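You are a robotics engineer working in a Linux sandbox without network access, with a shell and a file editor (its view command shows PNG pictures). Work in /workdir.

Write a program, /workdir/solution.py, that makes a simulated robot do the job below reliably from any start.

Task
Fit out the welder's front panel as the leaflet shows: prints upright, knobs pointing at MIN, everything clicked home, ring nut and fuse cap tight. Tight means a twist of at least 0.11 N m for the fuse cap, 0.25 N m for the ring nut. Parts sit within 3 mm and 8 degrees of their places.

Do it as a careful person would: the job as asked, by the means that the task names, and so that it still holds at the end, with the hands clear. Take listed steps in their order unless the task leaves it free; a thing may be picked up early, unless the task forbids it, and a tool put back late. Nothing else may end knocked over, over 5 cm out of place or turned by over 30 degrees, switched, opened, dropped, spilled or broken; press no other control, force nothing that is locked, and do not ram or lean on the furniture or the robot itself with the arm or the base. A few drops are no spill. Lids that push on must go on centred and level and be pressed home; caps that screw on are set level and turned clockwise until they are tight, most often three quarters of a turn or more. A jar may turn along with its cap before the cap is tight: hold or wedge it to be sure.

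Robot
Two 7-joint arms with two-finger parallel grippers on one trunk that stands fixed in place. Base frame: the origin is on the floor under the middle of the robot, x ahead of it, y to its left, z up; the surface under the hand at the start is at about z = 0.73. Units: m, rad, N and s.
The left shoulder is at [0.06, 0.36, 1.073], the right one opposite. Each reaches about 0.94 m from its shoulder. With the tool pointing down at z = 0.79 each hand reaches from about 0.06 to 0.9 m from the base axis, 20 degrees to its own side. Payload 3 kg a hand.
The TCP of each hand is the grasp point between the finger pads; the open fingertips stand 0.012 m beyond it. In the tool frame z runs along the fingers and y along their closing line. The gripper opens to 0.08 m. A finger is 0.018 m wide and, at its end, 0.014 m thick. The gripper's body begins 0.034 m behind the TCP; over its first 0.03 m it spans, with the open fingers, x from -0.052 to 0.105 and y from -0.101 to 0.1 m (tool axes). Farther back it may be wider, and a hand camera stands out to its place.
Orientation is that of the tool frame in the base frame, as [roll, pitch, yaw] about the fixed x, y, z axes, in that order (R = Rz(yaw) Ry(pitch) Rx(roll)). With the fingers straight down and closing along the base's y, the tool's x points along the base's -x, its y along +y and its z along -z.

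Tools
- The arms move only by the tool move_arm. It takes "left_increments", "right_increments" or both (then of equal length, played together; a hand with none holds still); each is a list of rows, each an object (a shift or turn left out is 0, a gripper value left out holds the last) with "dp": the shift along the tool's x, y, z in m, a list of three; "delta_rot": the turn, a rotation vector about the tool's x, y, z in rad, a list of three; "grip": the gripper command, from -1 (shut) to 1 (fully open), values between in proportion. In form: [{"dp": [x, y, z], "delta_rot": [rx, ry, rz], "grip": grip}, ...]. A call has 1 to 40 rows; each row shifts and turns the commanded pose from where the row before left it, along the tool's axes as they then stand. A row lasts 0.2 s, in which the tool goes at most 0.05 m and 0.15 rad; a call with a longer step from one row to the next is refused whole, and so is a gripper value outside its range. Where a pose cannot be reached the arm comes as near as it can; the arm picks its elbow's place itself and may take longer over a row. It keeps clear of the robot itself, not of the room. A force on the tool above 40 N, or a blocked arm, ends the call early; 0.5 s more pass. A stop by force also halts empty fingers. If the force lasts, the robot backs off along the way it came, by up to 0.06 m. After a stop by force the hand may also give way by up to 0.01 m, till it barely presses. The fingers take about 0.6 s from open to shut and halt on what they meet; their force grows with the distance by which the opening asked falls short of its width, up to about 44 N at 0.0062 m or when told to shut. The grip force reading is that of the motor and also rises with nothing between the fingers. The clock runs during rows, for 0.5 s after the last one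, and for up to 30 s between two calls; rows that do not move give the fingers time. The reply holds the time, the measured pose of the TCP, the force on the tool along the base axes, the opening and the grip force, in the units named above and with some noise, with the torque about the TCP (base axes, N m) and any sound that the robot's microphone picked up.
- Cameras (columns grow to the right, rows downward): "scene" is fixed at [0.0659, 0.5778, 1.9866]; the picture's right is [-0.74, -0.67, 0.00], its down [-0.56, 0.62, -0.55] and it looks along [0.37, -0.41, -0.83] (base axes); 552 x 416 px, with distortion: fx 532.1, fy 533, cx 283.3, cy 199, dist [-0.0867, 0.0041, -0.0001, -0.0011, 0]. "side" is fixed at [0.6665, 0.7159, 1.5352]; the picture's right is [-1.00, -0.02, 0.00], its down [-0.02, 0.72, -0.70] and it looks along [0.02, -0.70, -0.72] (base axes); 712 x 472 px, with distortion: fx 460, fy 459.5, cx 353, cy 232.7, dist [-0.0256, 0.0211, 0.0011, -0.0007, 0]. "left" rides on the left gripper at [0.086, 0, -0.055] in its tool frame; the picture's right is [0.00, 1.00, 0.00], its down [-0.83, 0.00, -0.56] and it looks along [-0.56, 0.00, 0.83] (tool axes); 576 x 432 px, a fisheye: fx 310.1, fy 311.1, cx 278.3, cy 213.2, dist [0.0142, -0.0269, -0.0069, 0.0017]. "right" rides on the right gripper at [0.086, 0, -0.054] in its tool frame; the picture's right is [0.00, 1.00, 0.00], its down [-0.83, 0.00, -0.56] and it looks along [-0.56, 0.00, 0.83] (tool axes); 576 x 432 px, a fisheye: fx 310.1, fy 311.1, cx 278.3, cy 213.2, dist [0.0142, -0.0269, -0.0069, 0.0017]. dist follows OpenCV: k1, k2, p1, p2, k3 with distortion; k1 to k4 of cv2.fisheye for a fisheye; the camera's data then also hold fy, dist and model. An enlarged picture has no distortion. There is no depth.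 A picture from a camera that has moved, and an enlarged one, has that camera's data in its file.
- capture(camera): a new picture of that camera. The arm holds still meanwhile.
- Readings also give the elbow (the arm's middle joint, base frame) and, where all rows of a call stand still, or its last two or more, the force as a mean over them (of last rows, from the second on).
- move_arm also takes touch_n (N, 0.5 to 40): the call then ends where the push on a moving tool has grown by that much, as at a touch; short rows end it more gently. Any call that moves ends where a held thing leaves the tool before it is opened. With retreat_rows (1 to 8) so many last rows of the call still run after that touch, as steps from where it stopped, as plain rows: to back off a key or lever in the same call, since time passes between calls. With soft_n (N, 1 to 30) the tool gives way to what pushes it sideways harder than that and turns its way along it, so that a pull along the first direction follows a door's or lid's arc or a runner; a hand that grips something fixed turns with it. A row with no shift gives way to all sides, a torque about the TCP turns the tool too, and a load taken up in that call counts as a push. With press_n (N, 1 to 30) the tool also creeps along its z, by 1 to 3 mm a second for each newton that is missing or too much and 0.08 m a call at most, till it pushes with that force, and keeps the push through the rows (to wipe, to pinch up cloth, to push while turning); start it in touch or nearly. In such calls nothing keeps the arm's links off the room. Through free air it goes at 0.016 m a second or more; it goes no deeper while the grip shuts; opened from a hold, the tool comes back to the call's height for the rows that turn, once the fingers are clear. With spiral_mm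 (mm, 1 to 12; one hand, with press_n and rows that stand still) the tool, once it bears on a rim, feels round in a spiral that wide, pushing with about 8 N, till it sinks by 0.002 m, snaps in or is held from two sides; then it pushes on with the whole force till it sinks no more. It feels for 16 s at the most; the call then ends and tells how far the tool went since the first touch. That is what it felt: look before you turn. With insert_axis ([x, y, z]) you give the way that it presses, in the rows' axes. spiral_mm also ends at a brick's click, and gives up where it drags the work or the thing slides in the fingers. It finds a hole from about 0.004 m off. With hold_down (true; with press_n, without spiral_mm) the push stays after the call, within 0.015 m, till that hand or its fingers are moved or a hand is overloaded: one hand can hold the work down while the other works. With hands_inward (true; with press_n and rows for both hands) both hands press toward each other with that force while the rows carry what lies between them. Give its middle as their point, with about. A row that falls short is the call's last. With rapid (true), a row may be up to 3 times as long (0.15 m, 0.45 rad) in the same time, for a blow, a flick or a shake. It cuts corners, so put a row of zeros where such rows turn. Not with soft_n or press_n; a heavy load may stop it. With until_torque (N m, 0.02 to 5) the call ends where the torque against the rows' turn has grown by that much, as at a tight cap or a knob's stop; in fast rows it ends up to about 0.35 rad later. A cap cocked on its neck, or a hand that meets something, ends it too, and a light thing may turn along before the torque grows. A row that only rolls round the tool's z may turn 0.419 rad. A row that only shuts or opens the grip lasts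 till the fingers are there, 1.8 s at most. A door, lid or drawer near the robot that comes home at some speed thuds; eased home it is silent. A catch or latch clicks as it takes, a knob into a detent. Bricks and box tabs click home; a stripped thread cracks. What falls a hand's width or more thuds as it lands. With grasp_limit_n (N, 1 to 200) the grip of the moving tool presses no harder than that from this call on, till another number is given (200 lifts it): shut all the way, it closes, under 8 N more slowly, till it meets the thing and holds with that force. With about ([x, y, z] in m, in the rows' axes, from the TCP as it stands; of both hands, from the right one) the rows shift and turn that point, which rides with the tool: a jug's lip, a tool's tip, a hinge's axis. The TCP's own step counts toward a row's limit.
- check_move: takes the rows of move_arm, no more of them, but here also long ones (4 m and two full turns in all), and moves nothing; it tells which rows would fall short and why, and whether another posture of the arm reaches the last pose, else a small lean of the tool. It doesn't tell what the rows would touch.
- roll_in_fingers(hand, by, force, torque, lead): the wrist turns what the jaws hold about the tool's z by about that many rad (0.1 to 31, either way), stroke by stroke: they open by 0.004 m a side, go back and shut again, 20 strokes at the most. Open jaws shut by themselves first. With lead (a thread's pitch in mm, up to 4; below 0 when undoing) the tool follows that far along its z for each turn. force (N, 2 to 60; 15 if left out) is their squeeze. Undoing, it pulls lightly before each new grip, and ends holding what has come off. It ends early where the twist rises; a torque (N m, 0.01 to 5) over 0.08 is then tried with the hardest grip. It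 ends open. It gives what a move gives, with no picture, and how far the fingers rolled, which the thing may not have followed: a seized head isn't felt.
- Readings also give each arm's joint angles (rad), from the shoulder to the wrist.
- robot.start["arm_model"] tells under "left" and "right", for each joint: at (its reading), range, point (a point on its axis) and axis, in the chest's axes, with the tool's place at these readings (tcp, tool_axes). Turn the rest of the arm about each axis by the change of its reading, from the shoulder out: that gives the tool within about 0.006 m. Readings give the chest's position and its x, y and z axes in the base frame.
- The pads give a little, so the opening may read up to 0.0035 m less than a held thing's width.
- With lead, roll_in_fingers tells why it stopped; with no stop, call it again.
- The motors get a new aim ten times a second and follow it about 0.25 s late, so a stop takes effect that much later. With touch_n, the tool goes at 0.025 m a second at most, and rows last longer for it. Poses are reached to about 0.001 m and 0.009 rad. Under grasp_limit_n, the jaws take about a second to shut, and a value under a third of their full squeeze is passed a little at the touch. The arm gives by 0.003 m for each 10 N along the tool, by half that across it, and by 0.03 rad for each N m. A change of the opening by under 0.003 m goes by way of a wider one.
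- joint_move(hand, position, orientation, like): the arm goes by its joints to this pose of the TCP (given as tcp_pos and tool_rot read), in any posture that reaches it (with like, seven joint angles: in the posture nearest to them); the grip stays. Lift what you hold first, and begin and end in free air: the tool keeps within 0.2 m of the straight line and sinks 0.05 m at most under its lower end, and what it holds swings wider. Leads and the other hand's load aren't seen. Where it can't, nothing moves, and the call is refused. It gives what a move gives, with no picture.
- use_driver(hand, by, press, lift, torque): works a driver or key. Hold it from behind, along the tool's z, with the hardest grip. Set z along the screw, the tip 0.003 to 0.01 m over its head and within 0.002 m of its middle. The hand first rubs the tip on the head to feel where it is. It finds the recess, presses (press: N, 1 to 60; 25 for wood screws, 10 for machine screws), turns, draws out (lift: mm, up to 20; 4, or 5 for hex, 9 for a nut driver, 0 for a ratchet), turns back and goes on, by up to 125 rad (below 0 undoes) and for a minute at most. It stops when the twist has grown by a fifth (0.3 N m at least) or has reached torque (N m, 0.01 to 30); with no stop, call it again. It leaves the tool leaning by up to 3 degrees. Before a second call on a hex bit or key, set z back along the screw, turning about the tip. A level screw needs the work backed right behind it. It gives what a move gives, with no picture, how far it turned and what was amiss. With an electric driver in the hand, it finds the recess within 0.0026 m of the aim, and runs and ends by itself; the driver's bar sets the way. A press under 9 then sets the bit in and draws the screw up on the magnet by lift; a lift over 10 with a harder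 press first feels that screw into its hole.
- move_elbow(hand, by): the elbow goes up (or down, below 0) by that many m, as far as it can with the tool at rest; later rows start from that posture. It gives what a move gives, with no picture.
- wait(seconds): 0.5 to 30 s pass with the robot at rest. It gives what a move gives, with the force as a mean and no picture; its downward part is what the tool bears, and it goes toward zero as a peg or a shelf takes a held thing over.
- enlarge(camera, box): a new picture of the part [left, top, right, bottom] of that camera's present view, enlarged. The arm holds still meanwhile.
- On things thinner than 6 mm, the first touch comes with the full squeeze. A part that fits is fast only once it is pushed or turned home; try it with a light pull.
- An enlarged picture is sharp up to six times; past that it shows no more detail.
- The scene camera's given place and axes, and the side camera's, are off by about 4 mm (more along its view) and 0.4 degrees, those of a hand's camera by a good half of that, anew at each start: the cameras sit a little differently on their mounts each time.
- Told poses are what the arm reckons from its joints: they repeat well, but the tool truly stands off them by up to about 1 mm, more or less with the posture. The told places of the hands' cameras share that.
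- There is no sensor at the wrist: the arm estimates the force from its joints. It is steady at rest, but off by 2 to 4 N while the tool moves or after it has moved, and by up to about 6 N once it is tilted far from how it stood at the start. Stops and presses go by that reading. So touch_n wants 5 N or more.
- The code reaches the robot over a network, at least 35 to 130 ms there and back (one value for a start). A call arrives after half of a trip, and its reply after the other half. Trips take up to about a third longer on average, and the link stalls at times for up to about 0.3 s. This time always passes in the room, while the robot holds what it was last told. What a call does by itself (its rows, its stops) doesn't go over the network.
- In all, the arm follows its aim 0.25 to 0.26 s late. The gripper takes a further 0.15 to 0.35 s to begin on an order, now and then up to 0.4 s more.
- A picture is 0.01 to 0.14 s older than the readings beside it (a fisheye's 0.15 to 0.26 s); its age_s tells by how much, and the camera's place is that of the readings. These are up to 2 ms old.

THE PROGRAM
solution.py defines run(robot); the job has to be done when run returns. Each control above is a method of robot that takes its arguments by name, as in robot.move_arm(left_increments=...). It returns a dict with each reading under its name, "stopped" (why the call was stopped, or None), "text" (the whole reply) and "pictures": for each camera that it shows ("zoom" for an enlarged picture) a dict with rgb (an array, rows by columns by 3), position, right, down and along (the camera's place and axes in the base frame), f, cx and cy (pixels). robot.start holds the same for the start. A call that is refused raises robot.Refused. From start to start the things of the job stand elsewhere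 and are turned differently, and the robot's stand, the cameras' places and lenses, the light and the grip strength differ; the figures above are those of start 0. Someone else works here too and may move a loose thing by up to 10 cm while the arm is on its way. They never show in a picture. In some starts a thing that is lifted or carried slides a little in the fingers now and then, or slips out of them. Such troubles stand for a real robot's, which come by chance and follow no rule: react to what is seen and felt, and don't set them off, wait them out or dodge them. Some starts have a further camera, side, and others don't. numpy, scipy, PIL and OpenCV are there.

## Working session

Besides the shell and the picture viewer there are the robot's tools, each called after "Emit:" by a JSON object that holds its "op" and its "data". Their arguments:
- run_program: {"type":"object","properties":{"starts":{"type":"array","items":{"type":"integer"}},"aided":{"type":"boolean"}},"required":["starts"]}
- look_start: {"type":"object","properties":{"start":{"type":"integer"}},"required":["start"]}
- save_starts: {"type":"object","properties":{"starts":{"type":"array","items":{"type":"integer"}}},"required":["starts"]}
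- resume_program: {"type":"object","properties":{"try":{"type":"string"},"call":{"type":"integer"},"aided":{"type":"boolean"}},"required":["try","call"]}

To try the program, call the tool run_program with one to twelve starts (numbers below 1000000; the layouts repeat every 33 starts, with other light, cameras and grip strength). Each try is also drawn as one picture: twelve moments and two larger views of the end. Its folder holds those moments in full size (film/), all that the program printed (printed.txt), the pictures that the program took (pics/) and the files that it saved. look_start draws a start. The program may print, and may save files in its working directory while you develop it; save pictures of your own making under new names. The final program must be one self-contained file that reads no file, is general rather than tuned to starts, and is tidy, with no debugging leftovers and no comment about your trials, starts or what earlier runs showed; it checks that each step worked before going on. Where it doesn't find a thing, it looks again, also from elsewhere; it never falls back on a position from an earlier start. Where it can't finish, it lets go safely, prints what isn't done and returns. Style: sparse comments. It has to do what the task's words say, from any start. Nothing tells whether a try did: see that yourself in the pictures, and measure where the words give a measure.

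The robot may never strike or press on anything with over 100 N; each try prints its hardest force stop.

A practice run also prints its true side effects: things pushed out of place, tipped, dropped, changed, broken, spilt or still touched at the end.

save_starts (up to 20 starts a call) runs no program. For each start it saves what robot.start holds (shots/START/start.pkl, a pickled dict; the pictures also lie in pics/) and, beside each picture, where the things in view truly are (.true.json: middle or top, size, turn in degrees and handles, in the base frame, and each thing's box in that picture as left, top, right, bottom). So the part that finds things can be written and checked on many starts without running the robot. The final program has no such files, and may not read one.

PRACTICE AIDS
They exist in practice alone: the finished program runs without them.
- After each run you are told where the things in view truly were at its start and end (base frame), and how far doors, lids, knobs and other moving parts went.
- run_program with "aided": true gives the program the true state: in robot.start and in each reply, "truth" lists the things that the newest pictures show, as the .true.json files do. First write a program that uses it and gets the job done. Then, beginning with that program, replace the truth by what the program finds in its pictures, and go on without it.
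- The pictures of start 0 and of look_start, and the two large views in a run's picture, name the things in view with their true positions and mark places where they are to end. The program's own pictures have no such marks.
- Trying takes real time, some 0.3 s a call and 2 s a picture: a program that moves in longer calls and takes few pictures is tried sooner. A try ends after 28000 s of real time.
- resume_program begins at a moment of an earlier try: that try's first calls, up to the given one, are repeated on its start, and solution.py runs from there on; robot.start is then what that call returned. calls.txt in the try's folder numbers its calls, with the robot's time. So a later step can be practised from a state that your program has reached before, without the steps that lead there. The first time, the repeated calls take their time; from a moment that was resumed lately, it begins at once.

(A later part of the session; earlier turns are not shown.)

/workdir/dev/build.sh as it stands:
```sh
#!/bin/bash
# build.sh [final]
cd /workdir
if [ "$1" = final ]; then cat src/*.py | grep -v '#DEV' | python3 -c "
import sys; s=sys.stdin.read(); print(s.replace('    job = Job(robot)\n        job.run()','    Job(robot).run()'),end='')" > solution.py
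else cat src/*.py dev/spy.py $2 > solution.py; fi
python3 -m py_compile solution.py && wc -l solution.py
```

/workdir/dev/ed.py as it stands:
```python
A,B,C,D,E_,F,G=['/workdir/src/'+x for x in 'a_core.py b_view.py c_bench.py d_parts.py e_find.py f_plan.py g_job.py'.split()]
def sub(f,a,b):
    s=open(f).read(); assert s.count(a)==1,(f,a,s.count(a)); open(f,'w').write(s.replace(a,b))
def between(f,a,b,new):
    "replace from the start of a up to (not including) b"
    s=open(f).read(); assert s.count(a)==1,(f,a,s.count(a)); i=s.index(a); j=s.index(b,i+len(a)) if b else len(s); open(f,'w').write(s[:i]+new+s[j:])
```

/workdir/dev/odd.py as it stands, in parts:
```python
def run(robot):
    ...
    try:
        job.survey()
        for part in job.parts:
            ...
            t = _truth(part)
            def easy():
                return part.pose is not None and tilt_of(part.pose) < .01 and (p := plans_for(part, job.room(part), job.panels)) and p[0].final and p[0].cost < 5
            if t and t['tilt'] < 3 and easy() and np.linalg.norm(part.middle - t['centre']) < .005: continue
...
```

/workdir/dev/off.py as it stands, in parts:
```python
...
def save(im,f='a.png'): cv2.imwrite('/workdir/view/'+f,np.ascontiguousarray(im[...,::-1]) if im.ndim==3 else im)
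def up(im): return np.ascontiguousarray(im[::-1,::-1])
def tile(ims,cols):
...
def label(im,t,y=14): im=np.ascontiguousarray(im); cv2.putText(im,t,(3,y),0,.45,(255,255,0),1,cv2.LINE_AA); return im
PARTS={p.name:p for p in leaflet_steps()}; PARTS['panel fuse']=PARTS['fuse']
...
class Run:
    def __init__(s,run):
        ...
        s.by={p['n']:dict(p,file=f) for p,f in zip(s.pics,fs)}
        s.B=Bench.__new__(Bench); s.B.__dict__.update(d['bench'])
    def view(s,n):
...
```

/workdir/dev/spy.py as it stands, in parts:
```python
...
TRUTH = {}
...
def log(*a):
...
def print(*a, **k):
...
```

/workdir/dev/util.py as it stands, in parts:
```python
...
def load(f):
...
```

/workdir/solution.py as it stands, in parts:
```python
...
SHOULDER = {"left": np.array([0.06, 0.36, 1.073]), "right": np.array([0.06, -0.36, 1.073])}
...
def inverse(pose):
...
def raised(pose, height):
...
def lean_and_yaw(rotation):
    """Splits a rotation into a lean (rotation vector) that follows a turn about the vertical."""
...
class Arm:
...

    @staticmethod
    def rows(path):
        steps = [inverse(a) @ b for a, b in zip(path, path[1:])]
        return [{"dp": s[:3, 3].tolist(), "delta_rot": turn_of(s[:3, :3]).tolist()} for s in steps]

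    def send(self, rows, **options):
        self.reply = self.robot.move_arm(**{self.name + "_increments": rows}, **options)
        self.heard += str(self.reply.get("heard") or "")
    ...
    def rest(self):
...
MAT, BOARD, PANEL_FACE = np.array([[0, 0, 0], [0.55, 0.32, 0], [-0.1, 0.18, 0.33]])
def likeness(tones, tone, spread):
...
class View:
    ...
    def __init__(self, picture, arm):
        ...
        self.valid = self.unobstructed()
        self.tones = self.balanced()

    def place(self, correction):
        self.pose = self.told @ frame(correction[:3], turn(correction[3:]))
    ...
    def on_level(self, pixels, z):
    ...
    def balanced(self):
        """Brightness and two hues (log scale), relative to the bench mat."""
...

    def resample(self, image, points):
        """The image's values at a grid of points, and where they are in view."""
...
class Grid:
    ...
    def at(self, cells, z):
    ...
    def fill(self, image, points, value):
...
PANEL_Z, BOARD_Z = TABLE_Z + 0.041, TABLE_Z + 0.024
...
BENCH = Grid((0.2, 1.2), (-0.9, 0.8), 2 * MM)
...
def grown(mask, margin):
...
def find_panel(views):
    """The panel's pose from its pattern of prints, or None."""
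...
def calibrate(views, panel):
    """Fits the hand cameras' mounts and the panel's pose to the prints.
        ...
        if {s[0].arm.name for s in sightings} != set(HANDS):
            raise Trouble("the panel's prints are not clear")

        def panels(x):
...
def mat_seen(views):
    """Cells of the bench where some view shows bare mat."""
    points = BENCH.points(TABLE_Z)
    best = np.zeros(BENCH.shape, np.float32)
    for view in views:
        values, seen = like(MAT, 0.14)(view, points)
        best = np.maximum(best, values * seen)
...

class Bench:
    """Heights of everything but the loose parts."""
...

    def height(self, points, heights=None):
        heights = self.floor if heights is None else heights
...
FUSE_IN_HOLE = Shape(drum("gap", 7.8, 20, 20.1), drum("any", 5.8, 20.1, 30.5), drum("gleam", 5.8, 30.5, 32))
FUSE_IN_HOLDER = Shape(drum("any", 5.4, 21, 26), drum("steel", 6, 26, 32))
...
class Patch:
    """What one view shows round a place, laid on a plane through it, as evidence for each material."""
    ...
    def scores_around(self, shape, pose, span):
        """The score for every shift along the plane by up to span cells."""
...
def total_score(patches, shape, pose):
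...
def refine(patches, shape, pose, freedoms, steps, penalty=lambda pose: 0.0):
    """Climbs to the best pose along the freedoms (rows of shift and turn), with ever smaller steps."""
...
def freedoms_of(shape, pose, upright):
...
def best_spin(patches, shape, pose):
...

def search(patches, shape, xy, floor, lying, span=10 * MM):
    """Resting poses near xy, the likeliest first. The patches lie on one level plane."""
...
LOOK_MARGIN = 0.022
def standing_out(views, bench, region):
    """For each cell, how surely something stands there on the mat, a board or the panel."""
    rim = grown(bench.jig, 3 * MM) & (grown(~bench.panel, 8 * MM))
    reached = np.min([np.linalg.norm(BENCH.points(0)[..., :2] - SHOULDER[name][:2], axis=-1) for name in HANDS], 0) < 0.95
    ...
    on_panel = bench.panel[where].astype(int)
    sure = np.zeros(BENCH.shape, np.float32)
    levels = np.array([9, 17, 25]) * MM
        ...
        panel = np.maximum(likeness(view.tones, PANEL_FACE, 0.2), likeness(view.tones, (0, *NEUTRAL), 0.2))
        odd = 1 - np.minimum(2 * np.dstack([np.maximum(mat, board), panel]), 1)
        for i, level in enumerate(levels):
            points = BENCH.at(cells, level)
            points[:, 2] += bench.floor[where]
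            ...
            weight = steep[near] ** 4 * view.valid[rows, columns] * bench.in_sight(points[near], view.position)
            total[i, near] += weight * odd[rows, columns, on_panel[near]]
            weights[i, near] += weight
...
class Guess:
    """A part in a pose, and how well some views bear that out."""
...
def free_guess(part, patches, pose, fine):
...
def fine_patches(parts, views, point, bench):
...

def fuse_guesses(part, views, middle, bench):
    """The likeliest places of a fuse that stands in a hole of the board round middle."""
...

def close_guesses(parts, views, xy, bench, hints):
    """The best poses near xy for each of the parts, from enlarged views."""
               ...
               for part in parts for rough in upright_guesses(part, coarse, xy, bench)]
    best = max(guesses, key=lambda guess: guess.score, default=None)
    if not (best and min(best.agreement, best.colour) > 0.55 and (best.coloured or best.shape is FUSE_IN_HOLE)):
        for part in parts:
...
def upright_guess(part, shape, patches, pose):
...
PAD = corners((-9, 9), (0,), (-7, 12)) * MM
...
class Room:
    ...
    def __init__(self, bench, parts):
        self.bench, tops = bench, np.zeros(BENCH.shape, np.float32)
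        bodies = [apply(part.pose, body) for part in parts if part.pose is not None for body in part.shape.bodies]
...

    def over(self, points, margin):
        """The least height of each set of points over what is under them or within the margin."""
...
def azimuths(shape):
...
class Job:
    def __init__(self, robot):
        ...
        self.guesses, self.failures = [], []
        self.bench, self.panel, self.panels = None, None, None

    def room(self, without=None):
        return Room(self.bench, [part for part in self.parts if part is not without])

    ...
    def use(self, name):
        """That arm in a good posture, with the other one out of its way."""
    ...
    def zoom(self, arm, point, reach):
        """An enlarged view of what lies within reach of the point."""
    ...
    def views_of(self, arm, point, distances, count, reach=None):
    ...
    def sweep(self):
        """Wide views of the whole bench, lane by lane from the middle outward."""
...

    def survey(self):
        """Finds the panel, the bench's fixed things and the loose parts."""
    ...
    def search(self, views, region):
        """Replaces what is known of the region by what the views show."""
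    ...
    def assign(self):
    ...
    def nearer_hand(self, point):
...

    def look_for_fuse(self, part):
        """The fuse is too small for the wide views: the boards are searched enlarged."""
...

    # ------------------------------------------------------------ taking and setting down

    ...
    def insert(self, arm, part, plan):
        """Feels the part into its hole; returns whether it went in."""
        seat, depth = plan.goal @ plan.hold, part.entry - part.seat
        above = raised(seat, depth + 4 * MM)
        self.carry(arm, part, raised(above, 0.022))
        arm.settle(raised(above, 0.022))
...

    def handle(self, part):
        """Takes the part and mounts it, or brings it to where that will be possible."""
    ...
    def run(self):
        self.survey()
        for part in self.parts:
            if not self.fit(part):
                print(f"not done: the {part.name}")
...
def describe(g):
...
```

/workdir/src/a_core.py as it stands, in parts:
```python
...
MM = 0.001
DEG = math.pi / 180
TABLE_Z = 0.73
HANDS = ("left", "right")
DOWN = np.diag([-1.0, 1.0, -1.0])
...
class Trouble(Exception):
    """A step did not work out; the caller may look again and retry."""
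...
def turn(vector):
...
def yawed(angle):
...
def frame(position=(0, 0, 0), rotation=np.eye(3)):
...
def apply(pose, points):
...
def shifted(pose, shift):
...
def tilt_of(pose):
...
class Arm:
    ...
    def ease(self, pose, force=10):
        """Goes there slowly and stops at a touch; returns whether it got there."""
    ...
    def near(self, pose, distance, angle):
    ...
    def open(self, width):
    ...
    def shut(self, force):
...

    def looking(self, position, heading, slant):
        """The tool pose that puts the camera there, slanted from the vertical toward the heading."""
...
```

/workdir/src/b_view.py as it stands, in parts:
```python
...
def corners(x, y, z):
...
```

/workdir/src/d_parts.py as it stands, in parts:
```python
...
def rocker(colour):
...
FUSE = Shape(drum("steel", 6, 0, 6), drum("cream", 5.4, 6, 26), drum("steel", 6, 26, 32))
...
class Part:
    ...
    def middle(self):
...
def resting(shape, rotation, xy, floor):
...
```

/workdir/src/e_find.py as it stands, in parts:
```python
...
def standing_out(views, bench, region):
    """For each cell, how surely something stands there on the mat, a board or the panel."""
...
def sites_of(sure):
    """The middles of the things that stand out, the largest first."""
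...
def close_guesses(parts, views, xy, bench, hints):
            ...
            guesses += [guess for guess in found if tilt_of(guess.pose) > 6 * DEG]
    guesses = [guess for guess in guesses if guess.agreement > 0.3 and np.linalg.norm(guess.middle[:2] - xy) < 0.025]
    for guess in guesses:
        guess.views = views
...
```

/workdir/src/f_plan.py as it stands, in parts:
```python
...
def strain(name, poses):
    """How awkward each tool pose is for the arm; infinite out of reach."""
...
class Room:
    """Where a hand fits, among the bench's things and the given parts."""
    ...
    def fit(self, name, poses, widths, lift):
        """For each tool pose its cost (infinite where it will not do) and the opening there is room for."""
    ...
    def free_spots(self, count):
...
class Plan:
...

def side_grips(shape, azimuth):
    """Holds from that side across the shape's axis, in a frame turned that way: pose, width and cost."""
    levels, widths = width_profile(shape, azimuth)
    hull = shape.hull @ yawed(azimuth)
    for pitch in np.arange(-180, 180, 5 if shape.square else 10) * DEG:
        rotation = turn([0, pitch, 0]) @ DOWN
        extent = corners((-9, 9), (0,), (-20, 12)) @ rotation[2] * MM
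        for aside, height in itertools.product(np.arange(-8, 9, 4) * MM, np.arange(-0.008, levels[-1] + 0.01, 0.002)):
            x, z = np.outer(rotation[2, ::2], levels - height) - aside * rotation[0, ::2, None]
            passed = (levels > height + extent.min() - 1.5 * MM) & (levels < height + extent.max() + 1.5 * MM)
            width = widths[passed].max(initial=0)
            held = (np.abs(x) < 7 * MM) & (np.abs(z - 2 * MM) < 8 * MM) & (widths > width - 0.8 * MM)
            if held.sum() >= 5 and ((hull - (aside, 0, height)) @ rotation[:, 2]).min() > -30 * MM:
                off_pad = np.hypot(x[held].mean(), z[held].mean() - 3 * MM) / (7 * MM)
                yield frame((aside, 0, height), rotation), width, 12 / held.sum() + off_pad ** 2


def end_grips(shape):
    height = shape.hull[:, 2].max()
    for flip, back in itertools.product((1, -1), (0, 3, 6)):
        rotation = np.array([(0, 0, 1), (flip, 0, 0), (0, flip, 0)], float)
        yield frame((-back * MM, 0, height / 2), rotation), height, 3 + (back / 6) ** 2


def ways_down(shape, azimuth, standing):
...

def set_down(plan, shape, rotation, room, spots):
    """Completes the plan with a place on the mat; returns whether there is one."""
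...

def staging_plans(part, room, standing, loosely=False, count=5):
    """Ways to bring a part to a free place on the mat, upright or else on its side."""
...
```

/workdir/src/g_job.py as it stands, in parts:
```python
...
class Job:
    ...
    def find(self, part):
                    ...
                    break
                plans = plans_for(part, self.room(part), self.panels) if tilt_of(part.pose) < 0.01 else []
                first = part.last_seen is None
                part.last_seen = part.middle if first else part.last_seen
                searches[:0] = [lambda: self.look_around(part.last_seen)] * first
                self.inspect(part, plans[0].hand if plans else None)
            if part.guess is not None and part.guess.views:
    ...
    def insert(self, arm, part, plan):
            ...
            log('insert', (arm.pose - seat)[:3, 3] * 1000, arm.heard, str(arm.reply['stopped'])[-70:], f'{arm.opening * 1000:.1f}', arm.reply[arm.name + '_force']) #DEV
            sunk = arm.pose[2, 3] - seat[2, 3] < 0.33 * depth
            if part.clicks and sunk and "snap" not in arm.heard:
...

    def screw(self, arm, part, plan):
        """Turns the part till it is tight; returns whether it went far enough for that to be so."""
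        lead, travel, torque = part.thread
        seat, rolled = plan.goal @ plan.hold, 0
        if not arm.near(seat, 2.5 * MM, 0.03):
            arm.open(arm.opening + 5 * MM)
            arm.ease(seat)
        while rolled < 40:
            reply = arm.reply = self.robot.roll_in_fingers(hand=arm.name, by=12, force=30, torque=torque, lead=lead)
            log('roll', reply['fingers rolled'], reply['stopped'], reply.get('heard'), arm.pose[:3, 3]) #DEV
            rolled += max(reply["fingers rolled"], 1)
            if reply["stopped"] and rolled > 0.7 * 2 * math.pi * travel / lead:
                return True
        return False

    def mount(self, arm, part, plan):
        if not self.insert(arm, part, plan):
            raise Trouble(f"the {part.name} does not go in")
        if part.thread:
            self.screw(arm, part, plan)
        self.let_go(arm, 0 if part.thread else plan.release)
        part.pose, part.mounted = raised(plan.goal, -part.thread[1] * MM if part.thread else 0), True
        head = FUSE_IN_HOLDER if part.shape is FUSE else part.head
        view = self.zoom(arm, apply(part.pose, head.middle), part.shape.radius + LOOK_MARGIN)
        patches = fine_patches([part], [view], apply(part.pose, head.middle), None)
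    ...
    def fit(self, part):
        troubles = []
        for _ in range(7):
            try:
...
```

```bash
cd /workdir; export OMP_NUM_THREADS=1; cp -r src /tmp/src_bak1; cat > /tmp/e1.py <<'E'
exec(open('/workdir/dev/ed.py').read())
sub(E_,"""    guesses = [guess for guess in guesses if guess.agreement > 0.3 and np.linalg.norm(guess.middle[:2] - xy) < 0.025]
""","""    guesses = [guess for guess in guesses if guess.agreement > (0.16 if guess.coloured else 0.3)
               and np.linalg.norm(guess.middle[:2] - xy) < 0.025]
""")
between(F,"def side_grips(","def end_grips(",'''def side_grips(shape, azimuth):
    """Holds from that side across the shape's axis, in a frame turned that way: pose, width and cost."""
    levels, widths = width_profile(shape, azimuth)
    lengths = width_profile(shape, azimuth + 90 * DEG)[1] if shape.square else np.full(len(levels), MM)
    columns, rows = np.nonzero(np.abs(np.arange(-24, 25, 2) * MM)[:, None] < lengths / 2)
    touchable = np.column_stack([(columns - 12) * 2 * MM, 0 * rows, levels[rows]])
    reach = math.ceil(lengths.max() / (8 * MM)) + 1
    places = corners(np.arange(-reach, reach + 1) * 4 * MM, (0,), np.arange(-0.008, levels[-1] + 0.01, 0.002))
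    hull, heights = shape.hull @ yawed(azimuth), levels - places[:, 2:]
    for pitch in np.arange(-180, 180, 5 if shape.square else 10) * DEG:
        rotation = turn([0, pitch, 0]) @ DOWN
        extent = corners((-9, 9), (0,), (-20, 12)) @ rotation[2] * MM
        width = (widths * ((heights > extent.min() - 1.5 * MM) & (heights < extent.max() + 1.5 * MM))).max(1)
        x, _, z = np.moveaxis((touchable - places[:, None]) @ rotation, -1, 0)
        held = (np.abs(x) < 7 * MM) & (np.abs(z - 2 * MM) < 8 * MM) & (widths[rows] > width[:, None] - 0.8 * MM)
        contact = held.sum(1) / (4 if shape.square else 1)
        deep = (hull @ rotation[:, 2]).min() - places @ rotation[:, 2] < -30 * MM
        for i in np.flatnonzero((contact >= 5) & ~deep):
            off_pad = np.hypot(x[i, held[i]].mean(), z[i, held[i]].mean() - 3 * MM) / (7 * MM)
            off_axis = touchable[held[i], 0].mean() / (10 * MM)
            yield frame(places[i], rotation), width[i], 12 / contact[i] + off_pad ** 2 + off_axis ** 2


''')
between(F,"def set_down(","def staging_plans(",'''def regrip_costs(shape, goals, room):
    """How hard it will be to take a part that lies at each of the goals again, from its top."""
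    costs = []
    for hand, flip in itertools.product(HANDS, (0, math.pi)):
        aslant = turn([0, -42 * DEG, 0]) @ DOWN @ yawed(flip)
        poses = [frame(apply(goal, shape.middle) + (0, 0, 0.01), yawed(math.atan2(-goal[1, 2], -goal[0, 2])) @ aslant)
                 for goal in goals]
        costs.append(room.fit(hand, np.array(poses), shape.radius, -5 * MM)[0])
    return np.minimum(np.min(costs, 0), 15)


def set_down(plan, shape, rotation, room, spots):
    """Completes the plan with a place on the mat; returns whether there is one."""
    goals = np.array([resting(shape, yawed(yaw * DEG) @ rotation, spot, TABLE_Z)
                      for spot in spots for yaw in range(0, 360, 15)])
    costs, releases = room.fit(plan.hand, goals @ plan.hold, np.ptp(shape.hull @ plan.hold[:3, 1]), MM)
    costs += np.repeat(np.arange(len(spots)), 24) * 0.5
    if rotation[2, 2] < 0.7 and np.isfinite(costs).any():
        costs[np.isfinite(costs)] += regrip_costs(shape, goals[np.isfinite(costs)], room)
    best = costs.argmin()
    plan.goal, plan.release, plan.cost = goals[best], releases[best], plan.cost + costs[best]
    return np.isfinite(costs[best])


''')
between(F,"def staging_plans(",None,'''def staging_plans(part, room, standing, skews=(0,), count=5):
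    """Ways to bring a part to a free place on the mat, upright or else on its side.

    skews: angles by which the fingers may meet a flat-sided part, which then turns between them."""
    holds, widths, costs, rotations = carrying_holds(part.shape, standing)
    heights = part.pose[2, :3] @ holds[:, :3, :3]
    costs = costs + (np.arccos(np.clip(-heights[:, 2], -1, 1)) / (45 * DEG)) ** 2 + (heights[:, 1] / 0.2) ** 2
    usable = np.flatnonzero((heights[:, 2] < -0.49) & (np.abs(heights[:, 1]) < 0.45))
    source = np.tile(usable, len(skews))
    grips = holds[source]
    grips[:, :3, :3] = np.concatenate([yawed(skew * DEG) @ holds[usable, :3, :3] for skew in skews])
    costs = costs[source] + (np.repeat(skews, len(usable)) / 13) ** 2
    poses, spots, plans = part.pose @ grips, room.free_spots(2 if standing else 3), []
    for hand in HANDS:
        rough = costs + strain(hand, poses)
        order, found = rough.argsort()[:np.isfinite(rough).sum()], []
        for chunk in np.split(order, range(250, len(order), 250))[:120 * bool(len(order))]:
            if len(found) > count and min(found)[0] < rough[chunk[0]] + 1:
                break
            across = ((part.shape.hull - grips[chunk, None, :3, 3]) * grips[chunk, None, :3, 1]).sum(-1)
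            taking, openings = room.fit(hand, poses[chunk], np.minimum(2 * np.abs(across).max(1), 0.068), 1.5 * MM)
            found += [entry for entry in zip(costs[chunk] + taking, chunk, openings) if entry[0] < np.inf]
        taken = []
        for cost, i, opening in sorted(found):
            if len(taken) < count and all(np.trace(grips[i][:3, :3].T @ other) < 2.93 for other in taken):
                taken.append(grips[i][:3, :3])
                plan = Plan(cost + 2, hand, holds[source[i]], widths[source[i]], opening)
                plan.grip = grips[i]
                plans += [plan] if set_down(plan, part.shape, rotations[source[i]], room, spots) else []
    return plans


def plans_for(part, room, panels, failures=()):
    """Yields ways to bring the part to its place, or nearer to that, the best first.

    failures: the hands and tool poses with which taking it has not worked."""
    tilt, movable, plans = tilt_of(part.pose), part.shape is not FUSE, []
    kinds = [(0, tilt < 0.01, lambda: mounting_plans(part, room, panels)),
             (3.5, movable, lambda: staging_plans(part, room, True)),
             (9, part.shape.square, lambda: staging_plans(part, room, True, (-30, -20, -10, 10, 20, 30))),
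             (14, movable and tilt > 40 * DEG, lambda: staging_plans(part, room, False))]
    for least, possible, more in kinds:
        while plans and plans[0].cost < least:
            yield plans.pop(0)
        for plan in more() if possible else []:
            grip = part.pose @ plan.grip
            plan.cost += 6 * sum(hand == plan.hand and np.abs((grip - pose) * (1, 1, 1, 20)).max() < 0.3
                                 for hand, pose in failures)
            plans.append(plan)
        plans.sort(key=lambda plan: plan.cost)
    yield from plans
''')
sub(G,"""                plans = plans_for(part, self.room(part), self.panels) if tilt_of(part.pose) < 0.01 else []
""","""                plan = next(plans_for(part, self.room(part), self.panels), None) if part.guess.upright else None
""")
sub(G,"self.inspect(part, plans[0].hand if plans else None)","self.inspect(part, plan and plan.hand)")
sub(G,"sunk = arm.pose[2, 3] - seat[2, 3] < 0.33 * depth","sunk = arm.pose[2, 3] - seat[2, 3] < (6 if part.clicks else 2) * MM")
between(G,"    def screw(","        part.pose, part.mounted = raised",'''    def screw(self, arm, part, plan):
        """Turns the part till it is tight. If its thread has not caught properly, it is taken off again."""
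        lead, travel, torque = part.thread
        seat, rolled = plan.goal @ plan.hold, 0
        if not arm.near(seat, 2.5 * MM, 0.03):
            arm.open(arm.opening + 5 * MM)
            arm.ease(seat)
        for _ in range(4):
            reply = arm.roll(12, lead, torque=torque)
            log('roll', reply['fingers rolled'], reply['stopped'], reply.get('heard'), arm.pose[:3, 3]) #DEV
            rolled += abs(reply["fingers rolled"])
            if "torque" in (reply["stopped"] or "") and rolled > 0.7 * 2 * math.pi * travel / lead:
                return
        arm.roll(-min(rolled + 3, 30), -lead)
        arm.shut(200)
        raise Trouble(f"the {part.name} does not get tight")

    def mount(self, arm, part, plan):
        if not self.insert(arm, part, plan):
            raise Trouble(f"the {part.name} does not go in")
        if part.thread:
            self.screw(arm, part, plan)
        self.let_go(arm, 0 if part.thread else plan.release)
''')
sub(A,"""    def looking(self""","""    def roll(self, angle, lead, **options):
        self.reply = self.robot.roll_in_fingers(hand=self.name, by=angle, force=30, lead=lead, **options)
        return self.reply

    def looking(self""")
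sub(G,"for _ in range(7):","for _ in range(10):")
E
python3 /tmp/e1.py; sed -i 's/(p := plans_for(part, job.room(part), job.panels)) and p\[0\].final and p\[0\].cost < 5/(p := next(plans_for(part, job.room(part), job.panels), None)) and p.final and p.cost < 5/' dev/odd.py
cat > /tmp/t3.py <<'E'
exec(open('/workdir/dev/off.py').read())
import time
def show(p,room,panels,n=4):
    t0=time.time()
    for plan in itertools.islice(plans_for(p,room,panels),n):
        g=p.pose@plan.grip
        print('  ',plan.hand, 'final' if plan.final else 'stage', f'{plan.cost:.1f} pitch {np.arccos(-plan.hold[2, 2]) / DEG:.0f} at', plan.hold[:3, 3] * 1000, f'w {plan.width * 1000:.0f} open {plan.opening * 1000:.0f} goal', plan.goal[:3, 3], plan.goal[:3,2],'tool',g[:3,3],g[:3,2], f'{time.time()-t0:.1f}s')
R=Run('015_start37'); p=PARTS['gas rocker']; p.pose=pickle.load(open('/tmp/rocker.pkl','rb')); room=Room(R.B,[])
for d in (0,.002,-.002): p.pose=shifted(p.pose,(d,0,0)); print(d); show(p,room,R.panels)
R=Run('015_start39'); room=Room(R.B,[]); p=PARTS['voltage knob']; p.pose=resting(p.shape,DOWN,np.array([.468,.19]),TABLE_Z); show(p,room,R.panels)
p=PARTS['volt meter']; p.pose=resting(p.shape,turn([82*DEG,0,0]),np.array([.468,.19]),TABLE_Z); show(p,room,R.panels)
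p=PARTS['ring nut']; p.pose=resting(p.shape,DOWN,np.array([.468,.19]),TABLE_Z); show(p,room,R.panels)
E
python3 /tmp/t3.py
```

```text
0
   left stage 19.3 pitch 90 at [16. -0.  0.] w 28 open 39 goal [0.463 0.007 0.74 ] [-0.861 -0.497  0.105] tool [0.844 0.115 0.756] [ 0.16   0.001 -0.987] 12.6s
0.002
   left stage 20.2 pitch 90 at [16. -0. -2.] w 28 open 39 goal [0.463 0.007 0.74 ] [-0.861 -0.497  0.105] tool [0.844 0.115 0.756] [ 0.16   0.001 -0.987] 0.5s
-0.002
   left stage 19.3 pitch 90 at [16. -0.  0.] w 28 open 39 goal [0.463 0.007 0.74 ] [-0.861 -0.497  0.105] tool [0.844 0.115 0.756] [ 0.16   0.001 -0.987] 0.4s
   left stage 19.4 pitch 130 at [ 3.939  0.695 -2.   ] w 29 open 40 goal [0.388 0.004 0.746] [-0.84  -0.485 -0.242] tool [0.464 0.191 0.75 ] [ 0.754 -0.133 -0.643] 1.8s
   right stage 19.5 pitch 130 at [ 3.064 -2.571 -2.   ] w 29 open 41 goal [ 0.388 -0.004  0.746] [-0.84   0.485 -0.242] tool [0.465 0.187 0.75 ] [ 0.587  0.492 -0.643] 1.8s
   left stage 19.7 pitch 130 at [ 3.939 -0.695 -2.   ] w 29 open 40 goal [0.388 0.004 0.746] [-0.84  -0.485 -0.242] tool [0.464 0.189 0.75 ] [ 0.754  0.133 -0.643] 1.8s
   right stage 19.7 pitch 130 at [ 3.759 -1.368 -2.   ] w 29 open 41 goal [ 0.388 -0.004  0.746] [-0.84   0.485 -0.242] tool [0.464 0.189 0.75 ] [ 0.72   0.262 -0.643] 1.8s
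   right stage 4.5 pitch 60 at [ 0.  4. 22.] w 49 open 61 goal [ 0.448 -0.001  0.732] [0.15  0.087 0.985] tool [0.468 0.181 0.75 ] [-0.     0.375 -0.927] 7.3s
   left stage 5.4 pitch 50 at [ 0.  8. 22.] w 49 open 61 goal [0.447 0.003 0.734] [ 0.242 -0.242  0.94 ] tool [0.468 0.181 0.753] [-0.     0.53  -0.848] 7.3s
   left stage 6.3 pitch 45 at [ 0. 12. 22.] w 49 open 70 goal [0.448 0.002 0.733] [ 0.183 -0.183  0.966] tool [0.468 0.182 0.757] [ 0.123  0.603 -0.788] 7.5s
   right stage 6.5 pitch 60 at [ 0.  8. 24.] w 49 open 63 goal [ 0.448 -0.001  0.732] [0.15  0.087 0.985] tool [0.468 0.179 0.754] [ 0.15   0.376 -0.914] 7.5s
   left stage 19.6 pitch 130 at [3.939 0.695 4.   ] w 52 open 58 goal [0.441 0.005 0.759] [ 0.853 -0.492 -0.174] tool [0.464 0.191 0.748] [ 0.754 -0.133 -0.643] 3.9s
   right stage 19.6 pitch 130 at [ 3.064 -2.571  4.   ] w 52 open 58 goal [ 0.441 -0.005  0.759] [ 0.853  0.492 -0.174] tool [0.465 0.187 0.748] [ 0.587  0.492 -0.643] 3.9s
   left stage 23.3 pitch 150 at [ 3.759  1.368 -2.   ] w 52 open 56 goal [0.44  0.005 0.756] [ 0.866 -0.5    0.   ] tool [0.464 0.191 0.754] [ 0.47  -0.171 -0.866] 3.9s
   right stage 23.3 pitch 150 at [ 2.571 -3.064 -2.   ] w 52 open 55 goal [ 0.44  -0.006  0.756] [0.866 0.5   0.   ] tool [0.465 0.187 0.754] [ 0.321  0.383 -0.866] 3.9s
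```

```bash
cd /workdir; export OMP_NUM_THREADS=1; cat > /tmp/e2.py <<'E'
exec(open('/workdir/dev/ed.py').read())
# change detection
sub(B,"""        self.tones = self.balanced()
""","""        self.tones = self.balanced()
        self.changed = np.zeros(self.valid.shape, np.float32)
""")
sub(B,'''    def resample(self, image, points):''','''    def compare(self, earlier):
        """Notes what looks different from an earlier view from the same place."""
        points = self.on_level(np.dstack(np.indices(self.valid.shape)[::-1]), TABLE_Z + 0.03)
        before, seen = earlier.resample(earlier.tones, points)
        low, high = (limit(before, np.ones((3, 3), np.uint8)) for limit in (cv2.erode, cv2.dilate))
        excess = np.maximum(low - self.tones, self.tones - high) / np.float32([0.3, 0.14, 0.14])
        self.changed = np.clip(2 * excess.max(2) - 0.6, 0, 1) * seen

    def resample(self, image, points):''')
between(E_,"    rim = grown(bench.jig","    sure = np.zeros(BENCH.shape",'''    ground = BENCH.points(0)[..., :2]
    reached = np.min([np.linalg.norm(ground - SHOULDER[name][:2], axis=-1) for name in HANDS], 0) < 0.95
    cells = np.argwhere(region & reached & (np.abs(ground[..., 1]) < 0.68) & bench.inside & ~bench.taken)
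    where = tuple(cells.T)
    cluttered = grown(bench.foreign, 6 * MM) | grown(bench.jig, 3 * MM) & grown(~bench.panel, 8 * MM)
    kinds = np.where(cluttered, 2, bench.panel)[where]
''')
sub(E_,"""        odd = 1 - np.minimum(2 * np.dstack([np.maximum(mat, board), panel]), 1)
""","""        odd = 1 - np.minimum(2 * np.dstack([np.maximum(mat, board), panel]), 1)
        odd = np.dstack([odd[..., 0], np.maximum(odd[..., 1], view.changed), view.changed])
""")
sub(E_,"on_panel[near]","kinds[near]")
sub(C,"""        points = BENCH.points(TABLE_Z)
        mat = mat_seen(views)
""","""        points = BENCH.points(TABLE_Z)
        mat = mat_seen(views)
        self.pose, self.taken = panel, np.zeros(BENCH.shape, bool)
""")
sub(C,'''    def height(self, points, heights=None):''','''    def add(self, part):
        """Counts a mounted part among the fixed things."""
        tops = heights_of([part])
        self.floor = np.maximum(self.floor, tops)
        self.taken |= grown(tops > 0, 4 * MM)

    def height(self, points, heights=None):''')
sub(C,'''class Bench:''','''def heights_of(parts):
    tops = np.zeros(BENCH.shape, np.float32)
    bodies = [apply(part.pose, body) for part in parts for body in part.shape.bodies]
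    for body in sorted(bodies, key=lambda body: body[:, 2].max()):
        BENCH.fill(tops, body, body[:, 2].max())
    return tops


class Bench:''')
between(F,"        self.bench, tops = bench","    def over(",'''        self.bench, self.heights, self.widened = bench, np.maximum(bench.floor, heights_of(parts)), {}

''')
sub(G,"[part for part in self.parts if part is not without]","[part for part in self.parts if part is not without and part.pose is not None]")

# a part that has fallen into its own hole; a fuse that lies somewhere
between(E_,"def fuse_guesses(","def close_guesses(",'''def fuse_guesses(part, views, xy, bench, loose):
    """The likeliest places round xy of a fuse that stands in a board's hole, or else is loose."""
    rotations = [np.eye(3)] + [yawed(a * DEG) @ turn([90 * DEG, 0, 0]) for a in range(0, 180, 10)] * loose
    shape, guesses = FUSE if loose else FUSE_IN_HOLE, []
    for floor in (TABLE_Z, BOARD_Z, PANEL_Z) if loose else (BOARD_Z,):
        plane = frame(np.r_[xy, floor + (3 if loose else 6) * MM])
        patches = [Patch(view, plane, 0.135, 0.4 * MM, bench if loose else None) for view in views]
        span = patches[0].half - 55
        places = np.dstack(np.indices((2 * span + 1,) * 2)[::-1] - span) * patches[0].cell + xy
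        poses = [resting(shape, rotation, xy, floor) for rotation in rotations]
        scores = np.array([sum(patch.scores_around(shape, pose, span) for patch in patches) for pose in poses])
        scores[:, np.abs(bench.height(places) - floor) > 8 * MM] = -np.inf
        if not loose:
            bare = [cv2.blur(likeness(p.tones, BOARD, 0.12) * (p.tones[..., 0] > 0), (55, 55)) for p in patches]
            scores[:, np.median(bare, 0)[55:-55, 55:-55] < 0.5] = -np.inf
        for _ in range(2 if loose else 3):
            which, row, column = np.unravel_index(scores.argmax(), scores.shape)
            if np.isfinite(scores[which, row, column]):
                pose = shifted(poses[which], np.r_[places[row, column] - xy, 0])
                fine = fine_patches([part], views, apply(pose, shape.middle), bench)
                guesses.append(free_guess(part, fine, pose, [MM]) if which else upright_guess(part, shape, fine, pose))
            scores[:, np.linalg.norm(places - places[row, column], axis=-1) < 0.018] = -np.inf
    return guesses


def in_place_guess(part, patches, bench):
    """The best pose of the part on its way into its own place."""
    shape, target = FUSE_IN_HOLDER if part.shape is FUSE else part.head, part.target(bench.pose)
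    poses = [best_spin(patches, shape, raised(target, height)) for height in np.linspace(0, part.entry - part.seat, 6)]
    pose = max(poses, key=lambda pose: total_score(patches, shape, pose))
    pose = refine(patches, shape, pose, [np.eye(6)[2], *freedoms_of(shape, pose, True)], [1.5 * MM, 0.6 * MM],
                  lambda trial: 20 * max(np.abs(trial - pose)[:3, 3].max() / MM - 3, 0) ** 2)
    return Guess(part, shape, pose, patches)


''')
sub(E_,"""    best = max(guesses, key=lambda guess: guess.score, default=None)
""","""    guesses += [in_place_guess(part, fine, bench) for part in parts
                if np.linalg.norm(part.target(bench.pose)[:2, 3] - xy) < 0.015]
    best = max(guesses, key=lambda guess: guess.score, default=None)
""")
sub(F,'''def side_grips(''','''def fuse_plans(part, room, panels):
    """Ways to take a fuse that lies on its side aslant by one end, and to start it into its holder."""
    axis, plans = part.pose[:3, 2], []
    aside = np.cross(axis, (0, 0, 1)) / np.linalg.norm(axis[:2])
    for hand, end, flip, pitch in itertools.product(HANDS, (1, -1), (0, math.pi), np.array([40, 45, 50]) * DEG):
        upward = np.column_stack([np.cross(aside, axis), end * aside, end * axis])
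        lying = frame(part.middle - upward @ FUSE.middle, upward)
        rotation = turn([0, pitch, 0]) @ DOWN @ yawed(flip)
        pad = PAD @ rotation.T
        hold = frame((-2.4 * MM, 0, 27 * MM) - pad[pad[:, 0].argmin()] * (1, 0, 1), rotation)
        short = max(22 * MM - apply(hold, PAD)[:, 2].min(), 0)
        goals = np.array([raised(part.target(panels[hand]), short) @ frame(rotation=yawed(a)) for a in azimuths(FUSE)])
        taking, openings = room.fit(hand, np.array([lying @ hold]), 6 * MM, -2 * MM)
        setting, releases = room.fit(hand, goals @ hold, 6 * MM, -2 * MM)
        best = setting.argmin()
        if np.isfinite(taking[0] + setting[best]):
            plans.append(Plan(taking[0] + setting[best], hand, hold, 6 * MM, openings[0], goals[best], releases[best], True))
            plans[-1].grip = inverse(part.pose) @ lying @ hold
    return plans


def side_grips(''')
sub(F,"""             (3.5, movable,""","""             (0, tilt > 0.01 and not movable, lambda: fuse_plans(part, room, panels)),
             (3.5, movable,""")

between(G,"    def survey(","    def search(",'''    def locate_panel(self):
        for _ in range(3):
            self.first_views = self.sweep()
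            panel = find_panel(self.first_views)
            if panel is not None:
                self.bench = Bench(self.first_views, panel)
                near = [view for name in HANDS[::-1]
                        for view in self.views_of(self.use(name), panel[:3, 3], (0.25, 0.32), 5, 0.14)]
                self.panel, self.panels = calibrate(near, panel)
            if self.panel is not None:
                log('panel', self.panel[:3, 3], lean_and_yaw(self.panel[:3, :3])[1] / DEG, 'arms', (self.panels['left'] - self.panel)[:3, 3] * 1000, [a.correction * 1000 for a in self.arms.values()]) #DEV
                for view in self.first_views:
                    view.place(view.arm.correction)
                return
        raise Trouble("the panel is not to be seen")

    def survey(self, views):
        """Finds the bench's fixed things and the loose parts."""
        self.bench = Bench(views, self.panel)
        for part in self.parts:
            if part.mounted:
                self.bench.add(part)
        for view in views:
            earlier = min(self.first_views, key=lambda first: np.linalg.norm(first.position - view.position))
            if earlier is not view and np.linalg.norm(earlier.position - view.position) < 0.01:
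                view.compare(earlier)
        self.guesses = []
        self.search(views, ~self.bench.panel if views is self.first_views else self.bench.inside)

''')
sub(G,"self.bench, self.panel, self.panels = None, None, None","self.first_views, self.bench, self.panel, self.panels = None, None, None, None")
sub(C,'''            raise Trouble("the panel's prints are not clear")''','''            return None, None''')
sub(C,"""    Returns the panel's pose, and its pose as each arm reckons places.\"\"\"""","""    Returns the panel's pose and its pose as each arm reckons places; None if the prints are not clear.\"\"\"""")
between(G,"    def look_for_fuse(","    # ------------------------------------------------------------ taking",'''    def look_for_fuse(self, part, xy, loose):
        """The fuse is too small for the wide views, so it is searched for in enlarged ones."""
        views = self.views_of(self.use(self.nearer_hand(xy)), np.r_[xy, BOARD_Z], (0.33, 0.38), 3, 0.14)
        found = fuse_guesses(part, views, xy, self.bench, loose) if views else []
        self.guesses += found
        self.assign()
        log('fuse', xy, [describe(g) for g in found]) #DEV

    def look_around(self, point):
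        views = self.views_of(self.use(self.nearer_hand(point)), np.r_[point[:2], TABLE_Z], (0.32, 0.38), 4)
        self.search(views, np.linalg.norm(BENCH.points(0)[..., :2] - point[:2], axis=-1) < 0.16)

    def searches(self, part):
        """Searches ever wider; yields after each step what a guess must be worth to be looked into."""
        yield 12
        if part.shape is FUSE:
            labels, count = ndimage.label(self.bench.boards)
            boards = [BENCH.at(ndimage.center_of_mass(labels == i + 1), 0)[:2] for i in range(count)]
            first = self.panel[:2, 3] if part.last_seen is None else part.last_seen[:2]
            around = sorted(first + corners((-0.17, 0, 0.17), np.arange(-2, 3) * 0.17, (0,))[:, :2],
                            key=lambda xy: np.linalg.norm(xy - first))
            places = [(xy, False) for xy in sorted(boards, key=lambda xy: xy[1])]
            places.insert(len(places) if part.last_seen is None else 0, (first, True))
            for xy, loose in places + [(xy, True) for xy in around[1:] if self.bench.height(xy, self.bench.inside)]:
                self.look_for_fuse(part, xy, loose)
                yield 12
        else:
            if part.last_seen is not None:
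                self.look_around(part.last_seen)
                yield 12
            self.survey(self.sweep())
            yield 12
        yield 0

    def find(self, part):
        """Makes sure of where the part is."""
        for least in self.searches(part):
            for _ in range(4):
                if part.guess is None or part.guess.worth < least or part.guess.views:
                    break
                if part.last_seen is None and part.shape is not FUSE:
                    part.last_seen = part.middle
                plan = next(plans_for(part, self.room(part), self.panels), None) if part.guess.upright else None
                self.inspect(part, plan and plan.hand)
            if part.guess is not None and part.guess.views:
                part.last_seen = part.middle
                return
        raise Trouble(f"the {part.name} is not to be found")

''')
sub(G,'''    @staticmethod
    def check_held(arm, part):
        if arm.reply["stopped"]:
            arm.rest()
        part.last_seen = arm.pose[:3, 3]
        if arm.opening < 2.5 * MM:
''','''    def check_held(self, arm, part):
        if arm.reply["stopped"]:
            arm.rest()
        part.last_seen = arm.pose[:3, 3]
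        if arm.opening < 2.5 * MM:
            target = part.target(self.panel)
            if np.linalg.norm((target[:3, 3] - part.last_seen)[:2]) < 0.025:
                self.guesses.append(Guess(part, part.shape, raised(target, part.entry - part.seat)))
                self.assign()
''')
sub(G,"""        seat, depth = plan.goal @ plan.hold, part.entry - part.seat
        above = raised(seat, depth + 4 * MM)
""","""        seat = plan.goal @ plan.hold
        above = raised(seat, self.panels[arm.name][2, 3] + part.entry + 4 * MM - plan.goal[2, 3])
""")
between(G,"        part.pose, part.mounted = raised","    def handle(",'''        target = part.target(self.panel)
        point = apply(target, (0, 0, part.shape.hull[:, 2].max() - 5 * MM))
        guess = in_place_guess(part, fine_patches([part], [self.zoom(arm, point, part.shape.radius + LOOK_MARGIN)], point, None), self.bench)
        log('mounted', describe(guess), f'dz {(guess.pose - target)[2, 3] * 1000:.1f} yaw {lean_and_yaw(guess.pose[:3, :3] @ self.panel[:3, :3].T)[1] / DEG:.1f}') #DEV
        part.pose, part.mounted = raised(target, -part.thread[1] * MM if part.thread else 0), True
        self.bench.add(part)
        self.assign()

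''')
sub(G,"""        self.survey()
        for part in self.parts:
            if not self.fit""","""        self.locate_panel()
        self.survey(self.first_views)
        for part in self.parts:
            if not self.fit""")
E
python3 /tmp/e2.py; sed -i 's/        job.survey()/        job.locate_panel(); job.survey(job.first_views)/' dev/odd.py; dev/build.sh dev; python3 -m pyflakes solution.py 2>/dev/null | head
```

```text
2089 solution.py
```

```bash
cd /workdir; export OMP_NUM_THREADS=1; sed -i "s/s.B.__dict__.update(d\['bench'\])/s.B.pose=s.panel; s.B.taken=np.zeros(BENCH.shape,bool); s.B.__dict__.update(d['bench'])/" dev/off.py
cat > /tmp/t4.py <<'E'
exec(open('/workdir/dev/off.py').read())
import time,re
R=Run('015_start50'); caps=[n for n in R.by if R.by[n]['kind']=='capture']; print(caps)
first=[R.view(n) for n in caps if n<45]; second=[R.view(n) for n in caps if 108<n<=147]
TRUTH.update(R.by[caps[-1]]['truth'])
B=Bench(second,R.panel); t0=time.time()
for v in second:
    e=min(first,key=lambda f:np.linalg.norm(f.position-v.position)); d=np.linalg.norm(e.position-v.position)
    if d<.01: v.compare(e)
print(time.time()-t0)
s=standing_out(second,B,B.inside)
ims=[up(np.uint8(v.changed*255))[::2,::2] for v in second]
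save(np.vstack([tile(ims,6)[:,:1700], np.pad(np.dstack([up(np.uint8(s*255))]*3),((0,0),(0,850),(0,0)))]))
print(sites_of(s))
R=Run('014_start34'); L=open(R.dir+'/log.txt').read().splitlines(); part=None
for l in L:
    m=re.match(r'#(\d+) plan (.*) (left|right) ',l)
    if m: part=PARTS[m[2]]
    m=re.match(r'#(\d+) mounted',l)
    if m:
        n=int(m[1]); v=R.view(n); TRUTH.update(R.by[n]['truth']); target=part.target(R.panel); point=apply(target,(0,0,part.shape.hull[:,2].max()-.005)); t0=time.time()
        g=in_place_guess(part,fine_patches([part],[v],point,None),R.B); print(part.name,describe(g),(g.pose-target)[:3,3]*1000,round(time.time()-t0,1))
    m=re.match(r'#(\d+) fuse',l)
    if m:
        V=[R.view(k) for k in R.before(int(m[1]),3)]; TRUTH.update(R.by[int(m[1])]['truth']); xy=V[0].on_level(V[0].centre*0+np.array(V[0].rgb.shape[1::-1])/2,BOARD_Z)[:2]
        for loose in (False,True):
            t0=time.time(); print(loose,[describe(g) for g in fuse_guesses(PARTS['fuse'],V,xy,R.B,loose)],round(time.time()-t0,1))
p=PARTS['fuse']; room=Room(R.B,[])
for yaw in (0,45,90):
  p.pose=resting(FUSE,yawed(yaw*DEG)@turn([90*DEG,0,0]),np.array([.47,-.1]),TABLE_Z)
  for plan in itertools.islice(plans_for(p,room,R.panels),2):
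        g=p.pose@plan.grip; print(plan.hand,round(plan.cost,1),g[:3,3],g[:3,2],plan.goal[:3,3],(plan.goal@plan.hold)[:3,2])
E
rm -f view/a.png; python3 /tmp/t4.py
```

```text
[4, 6, 8, 10, 12, 14, 16, 18, 20, 24, 26, 28, 30, 32, 34, 36, 38, 40, 94, 96, 98, 100, 112, 114, 116, 118, 120, 122, 124, 126, 128, 131, 133, 135, 137, 139, 141, 143, 145, 147]
1.8152635097503662
[array([ 0.702, -0.328]), array([ 0.422, -0.208]), array([ 0.808, -0.288]), array([0.5  , 0.048]), array([0.546, 0.458]), array([0.638, 0.446]), array([0.764, 0.39 ]), array([0.78 , 0.196]), array([ 0.42 , -0.022]), array([0.53 , 0.284]), array([0.52, 0.2 ]), array([0.59 , 0.226]), array([ 0.63, -0.36]), array([ 0.574, -0.398]), array([0.592, 0.324]), array([ 0.632, -0.278]), array([ 0.674, -0.12 ]), array([ 0.802, -0.162]), array([ 0.802, -0.204]), array([ 0.672, -0.068]), array([0.658, 0.192]), array([0.666, 0.35 ]), array([0.662, 0.268]), array([0.71 , 0.672]), array([ 0.658, -0.072]), array([ 0.57 , -0.242]), array([0.746, 0.072]), array([0.694, 0.056]), array([0.694, 0.082]), array([0.712, 0.564]), array([ 0.862, -0.12 ]), array([ 0.746, -0.12 ])]
volt meter 62/97/w893 e0.1,0.2,z1.9 y0.0 [-0.297  0.269  1.853] 0.1
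amp meter 57/96/w663 e0.1,-0.4 y0.2 [-0.477 -0.292 -0.073] 0.1
gas rocker 71/94/w747 e1.5,-0.2 y0.9 [ 0.679 -0.113 -0.095] 0.0
power rocker 85/97/w1070 e1.2,-0.1 y-0.6 [ 0.187 -0.003  0.73 ] 0.0
ready lens 67/86/w184 e0.1,-0.6,z2.7 [-0.661 -0.374  2.554] 0.1
overheat lens 54/78/w108 e0.1,-0.9,z2.9 [-0.841 -0.641  2.762] 0.1
insulating bush 99/98/w1366 e0.6,-1.0,z1.0 [-1.193  0.515  0.929] 0.0
torch connector 83/89/w1037 e1.0,-0.5 y0.8 [ 0.254 -0.969  0.12 ] 0.1
ring nut 2/2/w0 e1.2,-1.1,z1.3 [ 0.463 -0.597 -4.053] 0.0
False ['73/62/w203 e0.6,-0.4', '-12/-33/w0 FAR@0.625,-0.383', '-40/-27/w0 FAR@0.603,-0.379'] 1.5
True ['21/35/w9 FAR@0.598,-0.370', '-95/-49/w0 FAR@0.603,-0.250', '13/67/w25 FAR@0.624,-0.367', '-12/22/w0 FAR@0.620,-0.357 T51/0'] 6.9
fuse 60/56/w139 e-1.4,-3.8,z-3.2 [-2.39  -3.305 -3.289] 0.1
fuse cap 45/34/w71 e0.3,0.5,z1.6 y0.2 [-0.735  1.016 -1.46 ] 0.4
plus terminal 90/91/w1142 e0.7,-1.4,z2.5 [ 0.179 -0.929  1.367] 0.1
minus terminal 46/93/w286 e0.6,-1.3 [ 0.248 -0.793 -1.088] 0.0
voltage knob 47/93/w239 e0.4,-0.7,z3.0 y2.4 [-0.006 -0.431  2.704] 0.1
speed knob 22/52/w28 e-0.3,-0.0,z1.9 y0.2 [-0.932  0.248  1.632] 0.1
left 0.5 [ 0.461 -0.091  0.745] [ 0.5   -0.5   -0.707] [ 0.605 -0.125  0.766] [ 0.543 -0.453 -0.707]
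right 0.6 [ 0.462 -0.092  0.746] [ 0.455 -0.455 -0.766] [ 0.605 -0.124  0.767] [ 0.719  0.264 -0.643]
right 0.2 [ 0.458 -0.1    0.746] [ 0.643 -0.    -0.766] [ 0.605 -0.124  0.767] [ 0.719  0.264 -0.643]
right 0.2 [ 0.457 -0.1    0.745] [ 0.707 -0.    -0.707] [ 0.605 -0.124  0.766] [ 0.664  0.244 -0.707]
```

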